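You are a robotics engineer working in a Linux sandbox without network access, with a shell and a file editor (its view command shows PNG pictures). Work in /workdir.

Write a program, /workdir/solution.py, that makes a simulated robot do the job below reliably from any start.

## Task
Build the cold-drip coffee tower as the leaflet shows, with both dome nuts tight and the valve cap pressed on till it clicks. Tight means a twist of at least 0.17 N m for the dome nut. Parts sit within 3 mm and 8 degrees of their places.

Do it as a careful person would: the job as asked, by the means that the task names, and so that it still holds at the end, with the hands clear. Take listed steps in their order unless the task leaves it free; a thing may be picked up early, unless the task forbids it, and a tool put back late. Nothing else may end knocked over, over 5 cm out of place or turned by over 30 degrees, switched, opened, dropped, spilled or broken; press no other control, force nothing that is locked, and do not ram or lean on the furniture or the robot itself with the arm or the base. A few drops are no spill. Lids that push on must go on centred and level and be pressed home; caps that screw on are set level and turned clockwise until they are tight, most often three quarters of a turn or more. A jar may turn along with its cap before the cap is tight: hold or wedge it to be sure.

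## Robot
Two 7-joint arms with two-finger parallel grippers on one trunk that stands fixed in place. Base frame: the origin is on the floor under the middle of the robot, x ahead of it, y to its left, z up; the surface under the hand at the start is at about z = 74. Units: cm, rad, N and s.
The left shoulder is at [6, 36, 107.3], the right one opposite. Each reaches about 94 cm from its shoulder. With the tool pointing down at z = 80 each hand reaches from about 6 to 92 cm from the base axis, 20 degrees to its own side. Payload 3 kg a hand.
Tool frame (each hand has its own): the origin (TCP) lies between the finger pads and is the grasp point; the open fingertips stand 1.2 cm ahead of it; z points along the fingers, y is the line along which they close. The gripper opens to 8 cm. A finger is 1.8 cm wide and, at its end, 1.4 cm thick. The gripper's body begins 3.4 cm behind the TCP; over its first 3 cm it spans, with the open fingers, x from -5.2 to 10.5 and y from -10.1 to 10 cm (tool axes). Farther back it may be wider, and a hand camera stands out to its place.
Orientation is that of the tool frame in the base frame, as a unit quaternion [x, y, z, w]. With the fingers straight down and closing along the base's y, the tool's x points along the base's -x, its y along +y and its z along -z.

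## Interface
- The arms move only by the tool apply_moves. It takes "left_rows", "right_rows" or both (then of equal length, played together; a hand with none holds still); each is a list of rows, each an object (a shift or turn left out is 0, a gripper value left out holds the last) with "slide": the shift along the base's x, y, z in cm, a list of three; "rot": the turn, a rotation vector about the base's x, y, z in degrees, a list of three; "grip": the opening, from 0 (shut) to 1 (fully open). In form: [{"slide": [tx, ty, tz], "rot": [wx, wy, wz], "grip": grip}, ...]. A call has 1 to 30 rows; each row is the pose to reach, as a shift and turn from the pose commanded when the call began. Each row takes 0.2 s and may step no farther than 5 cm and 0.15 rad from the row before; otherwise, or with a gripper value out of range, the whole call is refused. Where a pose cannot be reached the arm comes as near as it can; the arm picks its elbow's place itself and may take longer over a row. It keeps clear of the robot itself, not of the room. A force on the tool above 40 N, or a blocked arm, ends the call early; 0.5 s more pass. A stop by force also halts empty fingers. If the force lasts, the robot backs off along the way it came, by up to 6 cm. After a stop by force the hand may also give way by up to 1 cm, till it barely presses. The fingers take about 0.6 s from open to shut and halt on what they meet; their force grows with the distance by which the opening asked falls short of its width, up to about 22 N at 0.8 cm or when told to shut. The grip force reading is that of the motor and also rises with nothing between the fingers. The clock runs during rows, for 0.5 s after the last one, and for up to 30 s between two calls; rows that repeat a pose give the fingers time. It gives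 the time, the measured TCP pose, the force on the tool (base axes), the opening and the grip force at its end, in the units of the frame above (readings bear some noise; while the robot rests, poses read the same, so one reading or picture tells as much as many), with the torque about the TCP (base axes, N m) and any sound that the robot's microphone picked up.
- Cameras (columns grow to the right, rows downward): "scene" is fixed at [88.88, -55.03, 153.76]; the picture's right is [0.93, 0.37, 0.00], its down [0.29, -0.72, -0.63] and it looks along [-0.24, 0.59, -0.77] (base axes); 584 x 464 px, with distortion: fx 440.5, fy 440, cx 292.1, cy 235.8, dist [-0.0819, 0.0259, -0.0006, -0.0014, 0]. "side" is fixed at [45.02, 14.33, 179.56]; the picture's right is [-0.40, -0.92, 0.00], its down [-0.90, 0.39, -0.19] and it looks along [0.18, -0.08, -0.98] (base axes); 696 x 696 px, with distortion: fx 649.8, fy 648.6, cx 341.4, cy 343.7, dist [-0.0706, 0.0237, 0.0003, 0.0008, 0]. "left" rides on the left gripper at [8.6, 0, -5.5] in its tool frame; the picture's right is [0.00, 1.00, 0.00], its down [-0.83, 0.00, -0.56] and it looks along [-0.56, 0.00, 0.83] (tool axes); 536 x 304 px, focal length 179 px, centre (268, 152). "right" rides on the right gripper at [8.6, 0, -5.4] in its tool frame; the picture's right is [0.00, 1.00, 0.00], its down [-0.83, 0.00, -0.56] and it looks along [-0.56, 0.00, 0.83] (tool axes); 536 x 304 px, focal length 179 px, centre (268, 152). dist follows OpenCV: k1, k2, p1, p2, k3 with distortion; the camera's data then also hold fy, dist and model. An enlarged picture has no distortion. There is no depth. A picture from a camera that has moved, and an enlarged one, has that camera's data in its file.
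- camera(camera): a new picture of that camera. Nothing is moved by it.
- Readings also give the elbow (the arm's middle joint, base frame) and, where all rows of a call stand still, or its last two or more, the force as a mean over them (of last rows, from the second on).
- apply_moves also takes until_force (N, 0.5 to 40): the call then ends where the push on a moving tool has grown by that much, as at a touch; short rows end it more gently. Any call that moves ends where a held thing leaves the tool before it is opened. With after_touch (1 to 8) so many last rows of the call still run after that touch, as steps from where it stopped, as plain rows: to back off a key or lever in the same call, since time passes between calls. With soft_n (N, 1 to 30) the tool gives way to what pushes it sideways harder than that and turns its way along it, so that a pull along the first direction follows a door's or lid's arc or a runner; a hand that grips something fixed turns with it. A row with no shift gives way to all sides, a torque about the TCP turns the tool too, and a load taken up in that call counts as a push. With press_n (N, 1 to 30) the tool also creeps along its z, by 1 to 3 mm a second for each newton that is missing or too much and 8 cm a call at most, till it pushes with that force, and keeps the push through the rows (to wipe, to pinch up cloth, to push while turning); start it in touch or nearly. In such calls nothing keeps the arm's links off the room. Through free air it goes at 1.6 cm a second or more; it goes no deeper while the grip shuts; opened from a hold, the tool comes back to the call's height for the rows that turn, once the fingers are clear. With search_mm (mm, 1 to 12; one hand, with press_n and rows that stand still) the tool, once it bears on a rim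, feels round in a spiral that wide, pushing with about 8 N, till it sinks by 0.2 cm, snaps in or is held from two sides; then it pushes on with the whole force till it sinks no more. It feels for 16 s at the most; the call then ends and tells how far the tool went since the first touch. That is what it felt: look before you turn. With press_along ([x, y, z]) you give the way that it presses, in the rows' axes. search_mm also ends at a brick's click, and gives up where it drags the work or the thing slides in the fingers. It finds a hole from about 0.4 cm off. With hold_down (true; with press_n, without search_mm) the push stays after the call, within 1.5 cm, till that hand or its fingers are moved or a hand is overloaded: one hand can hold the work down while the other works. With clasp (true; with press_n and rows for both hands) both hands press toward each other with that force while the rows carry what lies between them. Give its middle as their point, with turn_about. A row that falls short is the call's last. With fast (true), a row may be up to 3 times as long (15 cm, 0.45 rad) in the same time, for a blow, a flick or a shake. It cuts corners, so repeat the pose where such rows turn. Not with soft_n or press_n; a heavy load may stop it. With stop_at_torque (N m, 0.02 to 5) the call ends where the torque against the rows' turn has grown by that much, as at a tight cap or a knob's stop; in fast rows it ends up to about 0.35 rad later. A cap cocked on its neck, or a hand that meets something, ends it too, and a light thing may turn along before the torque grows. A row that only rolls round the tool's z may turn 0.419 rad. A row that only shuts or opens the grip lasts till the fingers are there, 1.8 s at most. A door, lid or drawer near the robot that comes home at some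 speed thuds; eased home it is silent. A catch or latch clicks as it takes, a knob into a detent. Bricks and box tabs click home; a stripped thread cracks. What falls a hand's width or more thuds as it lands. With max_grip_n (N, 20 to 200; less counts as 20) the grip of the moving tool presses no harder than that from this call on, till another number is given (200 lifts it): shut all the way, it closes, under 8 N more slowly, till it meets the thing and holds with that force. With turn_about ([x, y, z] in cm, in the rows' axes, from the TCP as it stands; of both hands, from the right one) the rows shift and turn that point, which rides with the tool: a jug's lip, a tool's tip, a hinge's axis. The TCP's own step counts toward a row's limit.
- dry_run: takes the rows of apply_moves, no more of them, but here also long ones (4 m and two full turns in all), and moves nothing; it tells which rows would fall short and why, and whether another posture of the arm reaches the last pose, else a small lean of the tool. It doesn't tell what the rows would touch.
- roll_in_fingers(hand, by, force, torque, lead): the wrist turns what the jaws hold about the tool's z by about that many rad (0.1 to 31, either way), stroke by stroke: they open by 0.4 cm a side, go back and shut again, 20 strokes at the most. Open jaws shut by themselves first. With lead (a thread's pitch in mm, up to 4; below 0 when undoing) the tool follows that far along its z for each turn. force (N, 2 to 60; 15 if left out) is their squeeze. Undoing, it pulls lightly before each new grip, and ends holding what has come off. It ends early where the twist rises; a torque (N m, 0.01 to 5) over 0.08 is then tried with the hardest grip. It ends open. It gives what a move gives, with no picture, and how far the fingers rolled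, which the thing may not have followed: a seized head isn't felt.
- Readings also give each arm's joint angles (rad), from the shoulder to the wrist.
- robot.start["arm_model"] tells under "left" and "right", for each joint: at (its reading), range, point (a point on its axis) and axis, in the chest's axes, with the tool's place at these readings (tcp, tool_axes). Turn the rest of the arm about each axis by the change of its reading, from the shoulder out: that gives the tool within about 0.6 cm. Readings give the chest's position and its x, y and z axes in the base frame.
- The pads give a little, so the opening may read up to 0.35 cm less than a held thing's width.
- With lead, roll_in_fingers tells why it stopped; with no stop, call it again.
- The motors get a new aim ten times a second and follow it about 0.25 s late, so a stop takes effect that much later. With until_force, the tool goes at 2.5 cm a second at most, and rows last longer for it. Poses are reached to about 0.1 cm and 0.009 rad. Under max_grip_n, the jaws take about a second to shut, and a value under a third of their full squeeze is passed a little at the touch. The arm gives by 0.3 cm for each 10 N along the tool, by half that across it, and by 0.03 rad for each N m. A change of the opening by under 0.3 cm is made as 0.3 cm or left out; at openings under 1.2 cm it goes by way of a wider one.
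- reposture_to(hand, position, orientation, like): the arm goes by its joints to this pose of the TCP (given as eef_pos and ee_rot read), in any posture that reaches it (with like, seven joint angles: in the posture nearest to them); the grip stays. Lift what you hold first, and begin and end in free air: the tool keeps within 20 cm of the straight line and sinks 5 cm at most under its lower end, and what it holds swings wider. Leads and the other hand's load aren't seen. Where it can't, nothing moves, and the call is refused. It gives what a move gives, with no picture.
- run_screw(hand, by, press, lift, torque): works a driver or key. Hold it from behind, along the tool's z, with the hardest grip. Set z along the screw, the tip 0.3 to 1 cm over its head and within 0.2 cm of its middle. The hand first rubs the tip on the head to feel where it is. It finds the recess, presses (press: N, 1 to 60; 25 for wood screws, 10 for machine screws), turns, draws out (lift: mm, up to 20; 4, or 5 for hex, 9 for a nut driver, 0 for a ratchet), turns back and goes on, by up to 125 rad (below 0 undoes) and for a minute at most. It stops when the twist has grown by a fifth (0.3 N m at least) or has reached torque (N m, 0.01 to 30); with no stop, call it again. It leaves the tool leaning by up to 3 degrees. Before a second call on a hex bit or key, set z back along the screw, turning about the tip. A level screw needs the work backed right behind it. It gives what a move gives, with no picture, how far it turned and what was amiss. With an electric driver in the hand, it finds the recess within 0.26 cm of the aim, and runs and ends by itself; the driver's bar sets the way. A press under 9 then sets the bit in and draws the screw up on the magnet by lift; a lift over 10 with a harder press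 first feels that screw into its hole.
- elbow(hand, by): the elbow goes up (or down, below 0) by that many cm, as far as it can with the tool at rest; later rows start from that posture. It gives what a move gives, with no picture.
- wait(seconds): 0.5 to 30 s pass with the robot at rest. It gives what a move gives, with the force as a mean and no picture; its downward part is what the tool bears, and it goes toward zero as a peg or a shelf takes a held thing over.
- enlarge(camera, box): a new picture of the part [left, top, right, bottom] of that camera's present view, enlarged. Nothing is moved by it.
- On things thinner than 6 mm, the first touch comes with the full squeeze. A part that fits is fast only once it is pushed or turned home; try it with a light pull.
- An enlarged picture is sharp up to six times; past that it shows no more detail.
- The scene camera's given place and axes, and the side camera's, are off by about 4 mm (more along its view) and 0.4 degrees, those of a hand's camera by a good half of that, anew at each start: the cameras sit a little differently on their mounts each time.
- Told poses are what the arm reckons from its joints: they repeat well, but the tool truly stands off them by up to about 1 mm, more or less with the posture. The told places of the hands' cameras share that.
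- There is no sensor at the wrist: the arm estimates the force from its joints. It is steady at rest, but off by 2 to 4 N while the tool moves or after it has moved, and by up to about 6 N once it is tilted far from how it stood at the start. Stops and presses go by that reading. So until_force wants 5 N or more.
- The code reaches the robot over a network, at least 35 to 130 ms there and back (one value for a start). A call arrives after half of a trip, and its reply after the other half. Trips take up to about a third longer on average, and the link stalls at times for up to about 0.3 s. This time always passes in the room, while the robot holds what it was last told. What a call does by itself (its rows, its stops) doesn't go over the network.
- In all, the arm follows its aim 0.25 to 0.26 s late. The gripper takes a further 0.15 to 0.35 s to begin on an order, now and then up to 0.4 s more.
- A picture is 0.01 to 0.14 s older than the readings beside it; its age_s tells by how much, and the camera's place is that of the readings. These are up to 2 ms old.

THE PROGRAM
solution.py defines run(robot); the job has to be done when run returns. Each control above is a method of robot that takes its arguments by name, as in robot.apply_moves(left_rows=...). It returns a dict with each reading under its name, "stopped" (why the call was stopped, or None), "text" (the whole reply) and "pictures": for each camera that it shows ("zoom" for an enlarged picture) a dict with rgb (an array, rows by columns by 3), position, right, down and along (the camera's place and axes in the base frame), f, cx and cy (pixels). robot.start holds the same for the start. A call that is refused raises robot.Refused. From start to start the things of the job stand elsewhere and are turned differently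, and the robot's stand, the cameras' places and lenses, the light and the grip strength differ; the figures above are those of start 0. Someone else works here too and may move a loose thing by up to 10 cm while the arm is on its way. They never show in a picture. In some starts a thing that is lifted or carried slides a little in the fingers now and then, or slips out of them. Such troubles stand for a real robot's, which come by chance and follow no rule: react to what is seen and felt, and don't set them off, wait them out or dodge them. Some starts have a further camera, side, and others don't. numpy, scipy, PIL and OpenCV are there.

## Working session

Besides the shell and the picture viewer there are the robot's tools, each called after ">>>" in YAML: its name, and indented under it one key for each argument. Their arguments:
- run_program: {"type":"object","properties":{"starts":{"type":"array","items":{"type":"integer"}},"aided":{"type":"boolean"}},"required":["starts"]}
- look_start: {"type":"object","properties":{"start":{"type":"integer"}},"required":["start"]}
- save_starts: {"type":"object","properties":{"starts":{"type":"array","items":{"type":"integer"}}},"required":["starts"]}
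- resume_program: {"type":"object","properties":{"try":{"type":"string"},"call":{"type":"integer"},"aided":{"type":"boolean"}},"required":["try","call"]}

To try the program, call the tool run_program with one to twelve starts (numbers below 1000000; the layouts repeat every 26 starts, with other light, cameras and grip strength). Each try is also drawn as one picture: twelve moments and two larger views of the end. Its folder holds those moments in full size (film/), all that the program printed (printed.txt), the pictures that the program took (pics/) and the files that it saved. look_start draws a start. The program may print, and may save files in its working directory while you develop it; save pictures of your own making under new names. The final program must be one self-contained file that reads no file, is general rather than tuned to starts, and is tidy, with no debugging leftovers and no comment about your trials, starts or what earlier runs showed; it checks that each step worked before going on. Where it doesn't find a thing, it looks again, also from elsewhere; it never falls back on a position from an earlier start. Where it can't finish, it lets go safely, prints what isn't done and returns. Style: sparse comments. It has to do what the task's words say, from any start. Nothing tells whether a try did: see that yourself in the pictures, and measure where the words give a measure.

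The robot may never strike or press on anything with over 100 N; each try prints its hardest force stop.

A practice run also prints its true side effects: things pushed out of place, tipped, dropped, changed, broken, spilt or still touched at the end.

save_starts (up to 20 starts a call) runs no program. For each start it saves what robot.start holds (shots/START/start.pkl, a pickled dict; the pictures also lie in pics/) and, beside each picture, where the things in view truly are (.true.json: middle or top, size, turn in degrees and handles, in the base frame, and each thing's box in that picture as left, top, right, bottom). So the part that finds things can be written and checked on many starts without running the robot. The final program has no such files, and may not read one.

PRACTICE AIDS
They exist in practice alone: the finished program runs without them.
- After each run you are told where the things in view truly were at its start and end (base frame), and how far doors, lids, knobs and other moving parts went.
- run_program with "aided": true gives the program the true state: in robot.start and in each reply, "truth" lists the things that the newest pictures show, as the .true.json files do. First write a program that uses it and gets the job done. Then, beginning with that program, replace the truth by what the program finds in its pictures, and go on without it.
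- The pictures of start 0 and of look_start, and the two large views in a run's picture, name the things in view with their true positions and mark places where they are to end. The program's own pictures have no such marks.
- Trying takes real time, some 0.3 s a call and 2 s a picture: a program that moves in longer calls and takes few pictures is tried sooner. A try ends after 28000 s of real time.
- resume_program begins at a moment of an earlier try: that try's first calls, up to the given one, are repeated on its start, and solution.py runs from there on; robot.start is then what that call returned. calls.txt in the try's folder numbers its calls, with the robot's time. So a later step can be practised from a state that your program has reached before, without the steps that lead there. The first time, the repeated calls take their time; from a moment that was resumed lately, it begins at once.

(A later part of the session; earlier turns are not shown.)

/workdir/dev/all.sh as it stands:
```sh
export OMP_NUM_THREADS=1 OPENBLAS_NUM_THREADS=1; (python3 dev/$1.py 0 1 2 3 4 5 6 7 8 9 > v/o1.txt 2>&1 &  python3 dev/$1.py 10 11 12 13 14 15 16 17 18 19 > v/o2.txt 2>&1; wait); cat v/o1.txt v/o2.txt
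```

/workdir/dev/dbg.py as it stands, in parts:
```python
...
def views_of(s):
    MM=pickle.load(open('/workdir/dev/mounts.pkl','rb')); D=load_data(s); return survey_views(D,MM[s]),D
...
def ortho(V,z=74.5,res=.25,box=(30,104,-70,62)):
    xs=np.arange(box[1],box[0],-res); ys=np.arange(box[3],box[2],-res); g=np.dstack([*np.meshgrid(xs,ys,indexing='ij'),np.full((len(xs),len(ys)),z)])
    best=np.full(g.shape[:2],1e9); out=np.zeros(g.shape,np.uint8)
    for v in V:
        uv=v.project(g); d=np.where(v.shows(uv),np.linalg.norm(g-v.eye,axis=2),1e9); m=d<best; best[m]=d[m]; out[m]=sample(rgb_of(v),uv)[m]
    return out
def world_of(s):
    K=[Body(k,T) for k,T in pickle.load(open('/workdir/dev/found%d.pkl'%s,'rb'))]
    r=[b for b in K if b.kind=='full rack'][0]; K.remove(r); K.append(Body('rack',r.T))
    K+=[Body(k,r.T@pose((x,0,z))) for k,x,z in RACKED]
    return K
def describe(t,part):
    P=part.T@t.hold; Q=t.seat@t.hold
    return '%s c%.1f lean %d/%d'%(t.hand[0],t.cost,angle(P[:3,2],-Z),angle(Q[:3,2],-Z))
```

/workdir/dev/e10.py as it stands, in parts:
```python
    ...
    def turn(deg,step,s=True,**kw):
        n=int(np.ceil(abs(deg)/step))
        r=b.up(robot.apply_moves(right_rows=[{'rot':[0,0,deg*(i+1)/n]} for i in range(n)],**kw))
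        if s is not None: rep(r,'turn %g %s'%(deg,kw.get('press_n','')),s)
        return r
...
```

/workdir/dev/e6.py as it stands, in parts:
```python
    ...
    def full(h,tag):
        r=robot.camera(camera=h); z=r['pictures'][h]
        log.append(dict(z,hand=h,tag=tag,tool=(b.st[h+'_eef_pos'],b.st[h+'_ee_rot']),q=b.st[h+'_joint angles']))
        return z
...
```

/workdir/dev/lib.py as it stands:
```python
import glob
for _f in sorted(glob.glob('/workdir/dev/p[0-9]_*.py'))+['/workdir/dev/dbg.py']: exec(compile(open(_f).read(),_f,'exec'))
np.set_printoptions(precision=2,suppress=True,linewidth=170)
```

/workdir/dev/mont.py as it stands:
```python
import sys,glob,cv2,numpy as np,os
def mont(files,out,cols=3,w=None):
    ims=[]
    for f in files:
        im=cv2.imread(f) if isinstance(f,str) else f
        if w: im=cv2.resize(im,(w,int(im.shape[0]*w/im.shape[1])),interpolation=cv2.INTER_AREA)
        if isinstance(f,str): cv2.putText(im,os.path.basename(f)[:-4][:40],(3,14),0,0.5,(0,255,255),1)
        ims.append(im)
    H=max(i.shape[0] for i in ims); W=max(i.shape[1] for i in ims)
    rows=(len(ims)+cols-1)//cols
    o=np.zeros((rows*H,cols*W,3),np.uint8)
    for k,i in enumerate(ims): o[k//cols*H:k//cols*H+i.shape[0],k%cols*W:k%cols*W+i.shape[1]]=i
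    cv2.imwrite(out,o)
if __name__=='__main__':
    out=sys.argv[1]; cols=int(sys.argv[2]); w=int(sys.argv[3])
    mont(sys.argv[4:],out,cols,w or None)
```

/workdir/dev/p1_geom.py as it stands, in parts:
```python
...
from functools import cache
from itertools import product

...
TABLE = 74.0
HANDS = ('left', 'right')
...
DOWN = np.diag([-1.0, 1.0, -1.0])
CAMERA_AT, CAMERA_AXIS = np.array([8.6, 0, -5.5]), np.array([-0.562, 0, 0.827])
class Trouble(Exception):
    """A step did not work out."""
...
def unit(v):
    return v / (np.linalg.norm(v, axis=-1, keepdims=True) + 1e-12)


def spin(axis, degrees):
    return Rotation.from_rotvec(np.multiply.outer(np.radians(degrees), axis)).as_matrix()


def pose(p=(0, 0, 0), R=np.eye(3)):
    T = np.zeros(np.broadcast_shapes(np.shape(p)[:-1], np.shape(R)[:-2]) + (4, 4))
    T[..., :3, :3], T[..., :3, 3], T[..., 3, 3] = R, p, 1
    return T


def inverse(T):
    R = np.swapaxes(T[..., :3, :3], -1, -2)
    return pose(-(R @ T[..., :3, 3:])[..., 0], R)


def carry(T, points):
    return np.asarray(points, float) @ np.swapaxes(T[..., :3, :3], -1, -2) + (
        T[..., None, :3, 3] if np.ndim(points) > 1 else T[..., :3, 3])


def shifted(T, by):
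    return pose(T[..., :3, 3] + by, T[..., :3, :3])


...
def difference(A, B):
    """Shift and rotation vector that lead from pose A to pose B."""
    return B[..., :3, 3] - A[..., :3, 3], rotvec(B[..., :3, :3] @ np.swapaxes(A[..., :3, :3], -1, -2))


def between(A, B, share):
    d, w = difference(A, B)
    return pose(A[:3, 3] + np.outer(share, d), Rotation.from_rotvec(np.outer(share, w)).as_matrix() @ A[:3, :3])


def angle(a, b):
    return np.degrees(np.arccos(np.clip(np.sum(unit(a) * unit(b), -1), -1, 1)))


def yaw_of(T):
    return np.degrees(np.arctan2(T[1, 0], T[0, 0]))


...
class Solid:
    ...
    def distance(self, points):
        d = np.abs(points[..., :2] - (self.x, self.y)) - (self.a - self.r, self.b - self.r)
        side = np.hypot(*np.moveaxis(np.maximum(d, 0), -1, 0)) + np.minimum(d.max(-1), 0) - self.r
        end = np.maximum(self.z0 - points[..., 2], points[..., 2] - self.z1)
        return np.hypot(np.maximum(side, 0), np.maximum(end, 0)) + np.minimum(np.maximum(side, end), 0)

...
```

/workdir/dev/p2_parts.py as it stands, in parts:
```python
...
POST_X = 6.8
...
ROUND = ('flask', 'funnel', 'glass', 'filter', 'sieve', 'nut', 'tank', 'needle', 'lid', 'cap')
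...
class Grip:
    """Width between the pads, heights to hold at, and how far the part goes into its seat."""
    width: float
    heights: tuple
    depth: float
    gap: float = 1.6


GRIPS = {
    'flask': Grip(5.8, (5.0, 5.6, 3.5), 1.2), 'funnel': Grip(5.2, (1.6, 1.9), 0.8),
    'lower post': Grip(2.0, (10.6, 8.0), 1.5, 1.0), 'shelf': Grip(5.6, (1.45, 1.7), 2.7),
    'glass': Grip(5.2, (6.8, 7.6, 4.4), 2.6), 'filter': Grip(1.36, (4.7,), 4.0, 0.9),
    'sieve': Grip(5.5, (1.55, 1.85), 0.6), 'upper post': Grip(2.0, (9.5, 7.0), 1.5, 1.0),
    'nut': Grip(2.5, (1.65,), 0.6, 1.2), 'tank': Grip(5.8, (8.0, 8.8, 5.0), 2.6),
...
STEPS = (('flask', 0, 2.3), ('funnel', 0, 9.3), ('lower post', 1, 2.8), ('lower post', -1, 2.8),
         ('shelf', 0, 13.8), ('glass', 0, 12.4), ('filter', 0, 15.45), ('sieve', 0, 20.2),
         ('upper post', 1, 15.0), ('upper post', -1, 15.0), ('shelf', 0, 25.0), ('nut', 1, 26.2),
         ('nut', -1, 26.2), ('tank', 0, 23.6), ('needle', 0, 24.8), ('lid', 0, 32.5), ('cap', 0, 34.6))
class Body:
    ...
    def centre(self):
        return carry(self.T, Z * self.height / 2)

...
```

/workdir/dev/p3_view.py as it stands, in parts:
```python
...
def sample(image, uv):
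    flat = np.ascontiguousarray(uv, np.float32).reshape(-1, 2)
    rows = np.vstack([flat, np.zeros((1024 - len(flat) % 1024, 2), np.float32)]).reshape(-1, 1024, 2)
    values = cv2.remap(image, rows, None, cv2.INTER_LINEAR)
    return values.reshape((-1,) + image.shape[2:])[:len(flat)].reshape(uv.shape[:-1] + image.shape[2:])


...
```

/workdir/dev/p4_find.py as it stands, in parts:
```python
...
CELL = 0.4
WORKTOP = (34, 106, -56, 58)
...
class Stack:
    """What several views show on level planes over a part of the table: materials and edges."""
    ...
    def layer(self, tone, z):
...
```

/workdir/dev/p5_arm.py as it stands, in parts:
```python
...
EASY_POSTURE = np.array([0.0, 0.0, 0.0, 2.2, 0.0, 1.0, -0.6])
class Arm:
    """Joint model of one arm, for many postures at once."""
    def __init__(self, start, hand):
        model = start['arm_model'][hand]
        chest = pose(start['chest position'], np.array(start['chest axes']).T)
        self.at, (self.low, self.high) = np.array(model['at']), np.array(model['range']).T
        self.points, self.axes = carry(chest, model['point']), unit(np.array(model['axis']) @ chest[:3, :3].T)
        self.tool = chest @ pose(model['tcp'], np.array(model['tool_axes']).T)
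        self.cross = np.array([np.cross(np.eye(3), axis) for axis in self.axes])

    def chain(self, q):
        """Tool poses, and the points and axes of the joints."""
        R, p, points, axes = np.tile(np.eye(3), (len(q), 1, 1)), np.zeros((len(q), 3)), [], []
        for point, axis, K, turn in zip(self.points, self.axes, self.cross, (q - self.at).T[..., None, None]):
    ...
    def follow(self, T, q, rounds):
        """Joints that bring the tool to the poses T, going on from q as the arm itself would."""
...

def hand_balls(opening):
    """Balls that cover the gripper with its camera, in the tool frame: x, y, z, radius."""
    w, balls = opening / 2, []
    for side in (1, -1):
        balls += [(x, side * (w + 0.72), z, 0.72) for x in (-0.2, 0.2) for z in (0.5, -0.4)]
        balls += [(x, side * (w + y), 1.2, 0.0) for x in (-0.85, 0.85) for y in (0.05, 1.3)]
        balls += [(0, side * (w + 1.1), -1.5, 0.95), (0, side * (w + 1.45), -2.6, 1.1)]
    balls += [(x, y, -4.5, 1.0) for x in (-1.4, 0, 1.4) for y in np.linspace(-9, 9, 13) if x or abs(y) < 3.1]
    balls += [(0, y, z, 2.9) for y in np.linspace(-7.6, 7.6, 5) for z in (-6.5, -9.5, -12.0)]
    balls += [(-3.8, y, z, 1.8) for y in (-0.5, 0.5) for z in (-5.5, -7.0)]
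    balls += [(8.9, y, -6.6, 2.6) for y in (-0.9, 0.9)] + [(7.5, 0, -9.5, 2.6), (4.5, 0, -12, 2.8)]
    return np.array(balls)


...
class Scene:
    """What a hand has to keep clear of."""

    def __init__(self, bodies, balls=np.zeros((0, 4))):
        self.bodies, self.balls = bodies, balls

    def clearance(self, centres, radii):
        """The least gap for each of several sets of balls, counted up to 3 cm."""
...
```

```bash
cd /workdir; python3 - <<'E'
s=open('dev/p2_parts.py').read()
s=s.replace('''    """Width between the pads, heights to hold at, and how far the part goes into its seat."""
    width: float
    heights: tuple
    depth: float
    gap: float = 1.6
''','''    """How a part is held, how far it goes into its seat, and how far above that it is let go."""
    width: float
    heights: tuple
    depth: float
    gap: float = 1.6
    offsets: tuple = (0,)
    drop: float = 0.0
''')
s=s.replace("'shelf': Grip(5.6, (1.45, 1.7), 2.7),","'shelf': Grip(5.6, (1.45, 1.7, 2.0), 2.7, 0.9, (0, 3, -3, 6, -6)),")
s=s.replace("'filter': Grip(1.36, (4.7,), 4.0, 0.9),","'filter': Grip(1.36, (4.7, 5.0), 3.4, 0.9, drop=2.1),")
open('dev/p2_parts.py','w').write(s)
E
cat > dev/p6_plan.py <<'E'


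# ---------------------------------------------------------------- planning

BACK_OFF, LIFT = 6.0, 4.5
FEW_PITCHES = (0, 10, -10, 20, -20)
ALL_PITCHES = FEW_PITCHES + tuple(sign * pitch for pitch in range(30, 121, 15) for sign in (1, -1))


def backed(T, by):
    return T @ pose(-by * Z)


def densely(start, poses, step, turn=0.13, eased=False):
    """Poses in small steps along straight legs."""
    path = []
    for T in poses:
        shift, rotation = difference(start, T)
        count = int((1.5 if eased else 1) * max(np.linalg.norm(shift) / step, np.linalg.norm(rotation) / turn)) + 1
        share = np.arange(1, count + 1) / count
        path += list(between(start, T, share ** 2 * (3 - 2 * share) if eased else share))
        start = T
    return np.array(path)


@cache
def holds_of(kind, pitches):
    """Tool poses in a part's frame, by way of holding it and by turn round it, and the cost of each way."""
    grip, body, ways, costs = GRIPS[kind], Body(kind, np.eye(4)), [], []
    palm = np.array([ball for ball in hand_balls(grip.width) if ball[2] < -4])
    for (rank, height), offset, pitch in product(enumerate(grip.heights), grip.offsets, pitches):
        for back in (0, 0.45, 0.8) if abs(pitch) >= 30 and body.height > 5 else (0,):
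            T = backed(pose((offset, 0, height), spin(Y, pitch) @ DOWN), back)
            if np.min(body.distance(carry(T, palm[:, :3])) - palm[:, 3]) > 0.3:
                ways.append(T)
                costs.append(0.4 * rank + back + abs(offset) / 3)
    turns = np.arange(0, 360, 15 if kind in ROUND else 180 if kind == 'shelf' else 90)
    return pose(R=spin(Z, turns)) @ np.array(ways)[:, None], np.array(costs)


class Site:
    """A part where it lies or is to go, with what each hold on it costs there."""

    def __init__(self, arms, part, scene, rise=LIFT):
        self.arms, self.part, self.scene, self.rise, self.cache = arms, part, scene, rise, {}

    def rate(self, hand, pitches, scene):
        holds, grip = holds_of(self.part.kind, pitches)[0], GRIPS[self.part.kind]
        cost, q = self.arms[hand].rate((self.part.T @ holds).reshape(-1, 4, 4), scene, grip.width + grip.gap, self.rise)
        return cost.reshape(holds.shape[:2]), q[:, 6].reshape(holds.shape[:2])

    def ratings(self, hand, pitches):
        """The costs, and the wrist's roll, by way of holding and by turn."""
        if (hand, pitches) not in self.cache:
            self.cache[hand, pitches] = self.rate(hand, pitches, self.scene)
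        return self.cache[hand, pitches]


class NutSite(Site):
    """A nut's seat, where one hand turns in strokes while the other steadies the post from the side."""

    def __init__(self, arms, part, scene, rise, post):
        super().__init__(arms, part, scene, rise)
        self.post, self.steady = post, {}

    def rate(self, hand, pitches, scene):
        helper = self.arms[other(hand)]
        holds = np.array([pose(height * Z, spin(Z, turn) @ spin(Y, pitch) @ DOWN) for height, turn, pitch
                          in product((3.5, 5), range(0, 360, 90), (90, -90, 75, -75, 60, -60))])
        costs, q = helper.rate(self.post.T @ holds, scene, 3.2, 0.5, sight=False)
        shape = holds_of('nut', pitches)[0].shape[:2]
        best = np.full(shape, np.inf), np.zeros(shape)
        for k in np.argsort(costs)[:min(10, np.isfinite(costs).sum())]:
            cost, roll = super().rate(hand, pitches, Scene(scene.bodies, helper.all_balls(q[k], 3.2)))
            linked = np.isfinite(cost) & np.isfinite(np.roll(cost, 1, 1)) & (np.abs(roll - np.roll(roll, 1, 1)) < 1)
            stroke = sum(np.cumprod([np.roll(linked, way * n + min(way, 0), 1) for n in range(shape[1])], 0).sum(0)
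                         for way in (1, -1))
            cost = np.where(stroke >= 3, cost + 14 / np.maximum(stroke, 1) + (costs[k] - 5) / 3, np.inf)
            if cost.min() < best[0].min():
                best, self.steady[hand, pitches] = (cost, roll), holds[k]
        return best


@dataclass
class Transfer:
    """A way to carry a part: the tool's pose on the part, and the part's pose at the end."""
    cost: float
    hand: str
    pitches: tuple
    hold: np.ndarray
    end: np.ndarray


def transfers(source, goal, good=6.0):
    """The ways to bring a part from one site to another, best first."""
    found = []
    for pitches in (FEW_PITCHES, ALL_PITCHES):
        holds, own = holds_of(source.part.kind, pitches)
        for hand in HANDS:
            pick, roll = source.ratings(hand, pitches)
            if not np.isfinite(pick).any():
                continue
            place, last_roll = goal.ratings(hand, pitches)
            roll = np.abs(roll[:, :, None] - last_roll[:, None])
            cost = own[:, None, None] + pick[:, :, None] + place[:, None] + np.where(roll < 2.7, roll / 6, np.inf)
            for way in np.argsort(cost.min((1, 2)))[:4]:
                i, j = np.unravel_index(cost[way].argmin(), cost[way].shape)
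                end = goal.part.T @ holds[way, j] @ inverse(holds[way, i])
                found.append(Transfer(cost[way, i, j], hand, pitches, holds[way, i], end))
        found = sorted((t for t in found if np.isfinite(t.cost)), key=lambda t: t.cost)
        if found and found[0].cost < good:
            break
    return found


def price(ways):
    return ways[0].cost if ways else np.inf


def vantages(arm, point, distance, scene, pitches=(0, 20, -20, 40, -40)):
    """Tool poses from which the camera looks at a point, best first."""
    R = np.array([spin(Z, yaw) @ spin(Y, pitch) @ DOWN for pitch in pitches for yaw in range(0, 360, 20)])
    T = pose(point - R @ (CAMERA_AT + distance * CAMERA_AXIS), R)
    cost, _ = arm.rate(T, scene, 8.0, 0.0, least=1.5)
    return T[np.argsort(cost)[:np.isfinite(cost).sum()]]
E
cat > /tmp/edit.py <<'E'
s=open('/workdir/dev/p5_arm.py').read()
s=s.replace('''        self.cross = np.array([np.cross(np.eye(3), axis) for axis in self.axes])
''','''        self.cross = np.array([np.cross(np.eye(3), axis) for axis in self.axes])
        side = 1 if hand == 'left' else -1
        self.home = pose((40, 46 * side, 112), spin(Z, -50 * side) @ DOWN)
        self.home_joints = self.follow(self.home[None], EASY_POSTURE[None], 30)[0]
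''')
s=s.replace('''

def hand_balls(opening):''','''
    def all_balls(self, q, opening):
        (centres, radii), hand = self.balls(q[None]), hand_balls(opening)
        return np.vstack([np.c_[centres[0], radii], np.c_[carry(self.chain(q[None])[0][0], hand[:, :3]), hand[:, 3]]])

    def from_home(self, T):
        q, (shift, turn) = np.tile(self.home_joints, (len(T), 1)), difference(self.home, T)
        for share in np.linspace(0, 1, 8)[1:]:
            R = Rotation.from_rotvec(share * turn).as_matrix() @ self.home[:3, :3]
            q = self.follow(pose(self.home[:3, 3] + share * shift, R), q, 1 if share < 1 else 6)
        return q

    def rate(self, T, scene, opening, rise, least=0.2, sight=True):
        """The cost of working at each pose, with room to come in along the fingers and to rise; and the joints."""
        balls, cost, joints = hand_balls(opening), np.full(len(T), np.inf), np.zeros((len(T), 7))
        near = np.linalg.norm(backed(T, 20.7)[:, :3, 3] - self.points[1], axis=1) < 81
        keep = np.flatnonzero(near & (Scene([]).clearance(carry(T, balls[:, :3]), balls[:, 3]) > least))
        gap, ease = np.full((2, len(T)), 9.0)
        for k, at in enumerate((T, backed(T, BACK_OFF / 2), backed(T, BACK_OFF), shifted(T, rise * Z))):
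            if len(keep):
                gap[keep] = np.minimum(gap[keep], scene.clearance(carry(at[keep], balls[:, :3]), balls[:, 3]))
                keep = keep[gap[keep] > least]
            if len(keep) and k != 1:
                q = self.follow(at[keep], joints[keep], 4) if k else self.from_home(at[keep])
                joints[keep] = joints[keep] if k else q
                ease[keep] = np.minimum(ease[keep], self.ease(at[keep], q))
                gap[keep] = np.minimum(gap[keep], scene.clearance(*self.balls(q)))
                keep = keep[(gap[keep] > least) & (ease[keep] > 0)]
        lean, slope = angle(T[keep, :3, 2], -Z), 90 - angle(T[keep, :3, :3] @ CAMERA_AXIS, -Z)
        cost[keep] = ((lean / 25) ** 1.5 + 0.4 / gap[keep] + 4 * np.maximum(0.35 - ease[keep], 0)
                      + sight * (np.maximum(35 - slope, 0) / 12 + np.maximum(slope - 72, 0) / 15)
                      + 3 * scene.cluttered(carry(T[keep], balls[:, :3]), balls[:, 3]))
        return cost, joints

    def sweep(self, q, path, scene, balls):
        """For each pose of a path that begins at q: the ease of the joints and the gap to the scene."""
        joints = np.array(list(accumulate(path, lambda q, T: self.follow(T[None], q, 2), initial=q[None]))[1:])[:, 0]
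        gap = np.minimum(scene.clearance(carry(path, balls[:, :3]), balls[:, 3]), scene.clearance(*self.balls(joints)))
        return self.ease(path, joints), gap

    def raised(self, T, z, nearer):
        """The pose brought up to a height and toward the shoulder, at least as far as the reach demands."""
        T = shifted(T, max(z - T[2, 3], 0) * Z)
        wrist = backed(T, 20.7)[:3, 3] - self.points[1]
        span = np.sqrt(max(67 ** 2 - wrist[2] ** 2, 0)) + 8.8 * max(-T[2, 2], 0)
        return shifted(T, -max(np.hypot(*wrist[:2]) - span, nearer) * unit(wrist * (1, 1, 0)))

    def route(self, q, start, goal, scene, balls):
        """Poses that lead to the goal clear of the scene."""
        ends = scene.clearance(carry(np.array([start, goal]), balls[:, :3]), balls[:, 3])
        low, options = min(start[2, 3], goal[2, 3]), [[goal]]
        for z, nearer in product((low + 5, low + 11, low + 18, 112, 120, 128), (0, 10, 20)):
            first, last = self.raised(start, z, nearer), self.raised(goal, z, nearer)
            options += [[first, last, goal], [first, goal], [last, goal]]
            if nearer:
                options += [[self.raised(start, z, 0), first, last, self.raised(goal, z, 0), goal]]
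        paths = [densely(start, option, 2.0, 0.1) for option in options]
        best, widest = None, min(0.3, ends.min() - 0.1)
        for k in np.argsort([len(path) + 3 * len(option) for path, option in zip(paths, options)]):
            away = [np.linalg.norm(paths[k][:, :3, 3] - T[:3, 3], axis=1) for T in (start, goal)]
            slack = 2.5 - np.minimum(2.5, np.min(ends[:, None] + 0.2 * np.array(away), 0))
            if np.min(scene.clearance(carry(paths[k], balls[:, :3]), balls[:, 3]) + slack) > widest:
                ease, gap = self.sweep(q, paths[k], scene, balls)
                if ease.min() > -0.07 and gap.min() > min(0.2, ends.min() - 0.1) and np.min(gap + slack) > widest:
                    best, widest = options[k], np.min(gap + slack)
            if widest > 2.2:
                break
        if best is None:
            raise Trouble('no clear way')
        return best


def other(hand):
    return HANDS[1 - HANDS.index(hand)]


def hand_balls(opening):''')
s=s.replace('''    def __init__(self, bodies, balls=np.zeros((0, 4))):
        self.bodies, self.balls = bodies, balls
''','''    def __init__(self, bodies, balls=np.zeros((0, 4)), clutter=None):
        self.bodies, self.balls, self.clutter = bodies, balls, clutter

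    def room(self, points):
        """How far points are, over the table, from the low things that are no part of the kit."""
        if self.clutter is None:
            return np.full(points.shape[:-1], 9.0)
        return sample(self.clutter, (points[..., 1::-1] - (WORKTOP[2], WORKTOP[0])) / CELL)

    def cluttered(self, centres, radii):
        gaps = np.hypot(self.room(centres), np.maximum(centres[..., 2] - TABLE - 2.2, 0)) - radii
        return np.maximum(0.5 - gaps.min(-1), 0)
''')
open('/workdir/dev/p5_arm.py','w').write(s)
s=open('/workdir/dev/p1_geom.py').read()
s=s.replace("from itertools import product","from itertools import accumulate, product")
open('/workdir/dev/p1_geom.py','w').write(s)
E
python3 /tmp/edit.py
cat >> dev/p4_find.py <<'E'


def clutter_map(views, known):
    """For each cell of the table, the distance to the nearest thing on it that is not known."""
    stack, inner = Stack(views, [], WORKTOP), slice(Stack.MARGIN, -Stack.MARGIN)
    cells = np.insert(stack.corner + CELL * np.moveaxis(np.indices(stack.shape), 0, -1), 2, TABLE + 0.5, -1)
    marked = (stack.layer('table', TABLE + 0.5) < 0.15) | (np.abs(stack.layer('edge', TABLE + 1.5)) > 0.55)
    marked = marked[inner, inner].copy()
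    for body in known:
        if body.kind != 'shelf':
            marked &= body.distance(cells) > 1.5 + 0.25 * body.height
    marked = cv2.morphologyEx(np.uint8(marked), cv2.MORPH_OPEN, np.ones((2, 2)))
    return CELL * cv2.distanceTransform(1 - marked, cv2.DIST_L2, 3)
E
cat > dev/t6.py <<'E'
exec(open('/workdir/dev/lib.py').read())
for s in map(int,sys.argv[1:]):
    V,D=views_of(s); A={h:Arm(D['start'],h) for h in HANDS}; K=world_of(s); base=K[0]; loose=[b for b in K if b.kind in GRIPS]; fixed=[b for b in K if b.kind not in GRIPS]
    C=clutter_map(V,K); im=ortho(V,res=.4,box=WORKTOP); im[C[::-1,::-1][:im.shape[0],:im.shape[1]]==0]=(255,0,255); cv2.imwrite('v/c%d.png'%s,im)
    t=time.time(); line=''; posts={}
    for kind,side,z in STEPS:
        g=GRIPS[kind]; seat=Body(kind,base.T@pose((side*POST_X,0,z))); best=None
        for part in [b for b in loose if b.kind==kind]:
            sc=Scene(fixed+[b for b in loose if b is not part],clutter=C)
            goal=NutSite(A,seat,sc,2.5,posts[side]) if kind=='nut' else Site(A,seat.at(shifted(seat.T,g.drop*Z)),sc,g.depth+1.2)
            F=transfers(Site(A,part,sc),goal)
            if best is None or price(F)<price(best[0]): best=(F,part,goal)
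        F,part,goal=best; loose.remove(part); fixed.append(seat); posts[side]=seat if 'post' in kind else posts.get(side)
        if not F: line+=' | %s NONE (%d,%d)'%(kind,*part.centre[:2])
        elif F[0].cost>6 or kind=='nut': line+=' | %s %s'%(kind,describe(F[0],part))
        if kind=='nut':
            line+=' '+str(['%.1f'%goal.ratings(h,FEW_PITCHES)[0].min() for h in HANDS])
            if F: line+=' st%s'%np.round(posts[side].T[:3,:3]@goal.steady[F[0].hand,F[0].pitches][:3,2],1)
    print(s,'base(%d,%d,%d)'%(*base.centre[:2],yaw_of(base.T)),'%.0fs'%(time.time()-t),line,flush=True)
E
sh dev/all.sh t6;  python3 dev/mont.py v/a.png 4 430 v/c{1,3,5,6,12,13,15,16}.png
```

```text
Traceback (most recent call last):
  File "/workdir/dev/t6.py", line 15, in <module>
    elif F[0].cost>6 or kind=='nut': line+=' | %s %s'%(kind,describe(F[0],part))
                                                            ~~~~~~~~^^^^^^^^^^^
  File "/workdir/dev/dbg.py", line 73, in describe
    P=part.T@t.hold; Q=t.seat@t.hold
                       ^^^^^^
AttributeError: 'Transfer' object has no attribute 'seat'
Traceback (most recent call last):
  File "/workdir/dev/t6.py", line 15, in <module>
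    elif F[0].cost>6 or kind=='nut': line+=' | %s %s'%(kind,describe(F[0],part))
                                                            ~~~~~~~~^^^^^^^^^^^
  File "/workdir/dev/dbg.py", line 73, in describe
    P=part.T@t.hold; Q=t.seat@t.hold
                       ^^^^^^
AttributeError: 'Transfer' object has no attribute 'seat'[ WARN:0@0.008] global loadsave.cpp:275 findDecoder imread_('v/c1.png'): can't open/read file: check file path/integrity
Traceback (most recent call last):
  File "/workdir/dev/mont.py", line 16, in <module>
    mont(sys.argv[4:],out,cols,w or None)
    ~~~~^^^^^^^^^^^^^^^^^^^^^^^^^^^^^^^^^
  File "/workdir/dev/mont.py", line 6, in mont
    if w: im=cv2.resize(im,(w,int(im.shape[0]*w/im.shape[1])),interpolation=cv2.INTER_AREA)
                                  ^^^^^^^^
AttributeError: 'NoneType' object has no attribute 'shape'
```

```bash
cd /workdir; sed -i 's/Q=t.seat@t.hold/Q=t.end@t.hold/' dev/dbg.py; sh dev/all.sh t6;  python3 dev/mont.py v/a.png 4 430 v/c{1,3,5,6,12,13,15,16}.png
```

```text
0 base(70,0,21) 5s  | nut r c7.0 lean 10/10 ['inf', '4.8'] st[ 0.4 -0.9 -0. ] | nut l c3.4 lean 0/0 ['2.5', '2.5'] st[-0.4  0.9 -0. ]
1 base(77,-3,94) 5s  | glass l c7.6 lean 33/75 | nut l c6.1 lean 10/10 ['5.0', '5.0'] st[ 1.   0.1 -0. ] | nut r c5.6 lean 0/0 ['inf', '4.7'] st[ 1.   0.1 -0. ]
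2 base(67,-3,7) 5s  | nut r c3.9 lean 0/0 ['3.9', '3.3'] st[ 0.1 -1.  -0. ] | nut r c4.6 lean 0/0 ['2.5', '2.5'] st[ 0.1 -1.  -0. ]
3 base(56,-3,89) 4s  | nut r c4.3 lean 10/10 ['4.7', '2.5'] st[-0. -1. -0.] | nut r c5.9 lean 10/10 ['2.5', '4.1'] st[ 1. -0. -0.] | cap l c7.1 lean 30/30
4 base(63,-1,89) 5s  | nut r c3.6 lean 0/0 ['4.3', '2.5'] st[-0. -1. -0.] | nut r c5.5 lean 0/0 ['2.5', '4.2'] st[ 1. -0. -0.] | tank l c6.2 lean 30/30
5 base(64,0,87) 6s  | nut r c3.7 lean 0/0 ['4.2', '2.5'] st[-0. -1. -0.] | nut l c6.3 lean 10/10 ['2.5', '4.3'] st[ 0.  1. -0.] | tank r c6.7 lean 45/45
6 base(73,-2,57) 4s  | nut l c5.6 lean 10/10 ['4.7', 'inf'] st[ 0.8 -0.5 -0. ] | nut NONE (48,-35) ['4.7', 'inf'] | tank NONE (88,17)
7 base(72,-4,91) 4s  | nut r c3.8 lean 0/0 ['4.4', '3.1'] st[ 0.  -1.  -0.3] | nut r c4.9 lean 0/0 ['5.3', '4.2'] st[ 1.  0. -0.] | tank NONE (86,0)
8 base(75,-10,168) 4s  | nut r c3.3 lean 0/0 ['3.6', '2.5'] st[-0.2 -1.  -0. ] | nut NONE (58,-7) ['inf', 'inf']
9 base(62,1,84) 4s  | nut r c3.3 lean 0/0 ['4.1', '2.5'] st[-0.1 -1.  -0. ] | nut r c5.3 lean 0/0 ['2.5', '4.3'] st[ 1.  -0.1 -0. ]
10 base(63,-3,21) 5s  | glass l c6.2 lean 27/60 | nut r c3.3 lean 0/0 ['2.5', '2.5'] st[ 0.4 -0.9 -0. ] | nut l c3.4 lean 0/0 ['2.5', '2.7'] st[-0.4  0.9 -0. ]
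11 base(64,6,45) 4s  | nut NONE (60,-25) ['inf', 'inf'] | nut r c3.4 lean 0/0 ['2.6', '2.3'] st[ 0.7  0.7 -0.3]
12 base(68,1,86) 4s  | sieve NONE (81,4) | nut r c4.3 lean 0/0 ['4.2', '3.6'] st[-0.1 -1.  -0. ] | nut l c3.4 lean 0/0 ['2.5', '4.4'] st[ 0.1  1.  -0. ] | tank NONE (88,21)
13 base(60,-15,90) 4s  | sieve NONE (80,-15) | nut r c3.0 lean 0/0 ['2.3', '2.5'] st[ 0. -1. -0.] | nut r c5.0 lean 0/0 ['4.2', '4.1'] st[ 1.  0. -0.] | cap l c8.2 lean 45/45
14 base(69,-4,90) 4s  | nut r c2.5 lean 0/0 ['4.4', '2.0'] st[ 0.  -1.  -0.3] | nut r c5.0 lean 0/0 ['4.4', '4.2'] st[ 1.  0. -0.] | cap NONE (84,-11)
15 base(46,-3,103) 4s  | shelf r c6.6 lean 21/0 | nut r c4.0 lean 0/0 ['2.3', '3.1'] st[ 0.2 -0.9 -0.3] | nut r c5.1 lean 0/0 ['2.5', '4.1'] st[ 1.   0.2 -0. ]
16 base(64,15,89) 6s  | glass NONE (85,47) | sieve r c7.3 lean 30/30 | shelf l c6.5 lean 24/0 | nut r c7.9 lean 20/20 ['4.1', '5.5'] st[-0.  -1.  -0.3] | nut r c5.5 lean 0/0 ['2.5', '4.5'] st[ 1. -0. -0.]
17 base(76,6,85) 4s  | lower post r c6.6 lean 30/30 | shelf l c6.1 lean 17/0 | upper post r c6.6 lean 30/30 | shelf r c8.0 lean 19/20 | nut l c4.6 lean 0/0 ['4.1', 'inf'] st[ 1.  -0.1 -0. ] | nut l c5.0 lean 10/10 ['3.3', '5.6'] st[ 0.1  1.  -0.3] | tank NONE (94,29)
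18 base(68,-8,90) 4s  | sieve r c7.5 lean 30/30 | nut r c2.5 lean 0/0 ['4.4', '2.0'] st[ 0.  -1.  -0.3] | nut r c5.0 lean 0/0 ['5.0', '4.2'] st[ 1.  0. -0.] | cap NONE (78,-2)
19 base(73,-3,87) 4s  | glass l c10.7 lean 15/89 | nut r c4.6 lean 10/10 ['4.7', '3.5'] st[-0.  -1.  -0.3] | nut r c4.8 lean 0/0 ['5.3', '4.3'] st[ 1. -0. -0.] | lid NONE (84,0) | cap NONE (88,-11)
```

```bash
cd /workdir; ls dev; wc -l dev/p[0-9]_*.py
```

```text
all.sh
all4.sh
base0.py
dbg.py
e1.py
e10.py
e2.py
e3.py
e4.py
e5.py
e6.py
e7.py
e8.py
e9.py
found0.pkl
found1.pkl
found10.pkl
found11.pkl
found12.pkl
found13.pkl
found14.pkl
found15.pkl
found16.pkl
found17.pkl
found18.pkl
found19.pkl
found2.pkl
found3.pkl
found4.pkl
found5.pkl
found6.pkl
found7.pkl
found8.pkl
found9.pkl
grid.py
lib.py
mont.py
mounts.pkl
p1_geom.py
p2_parts.py
p3_view.py
p4_find.py
p5_arm.py
p6_plan.py
t1.py
t2.py
t3.py
t4.py
t5.py
t6.py
  142 dev/p1_geom.py
  137 dev/p2_parts.py
  214 dev/p3_view.py
  157 dev/p4_find.py
  183 dev/p5_arm.py
  125 dev/p6_plan.py
  958 total
```

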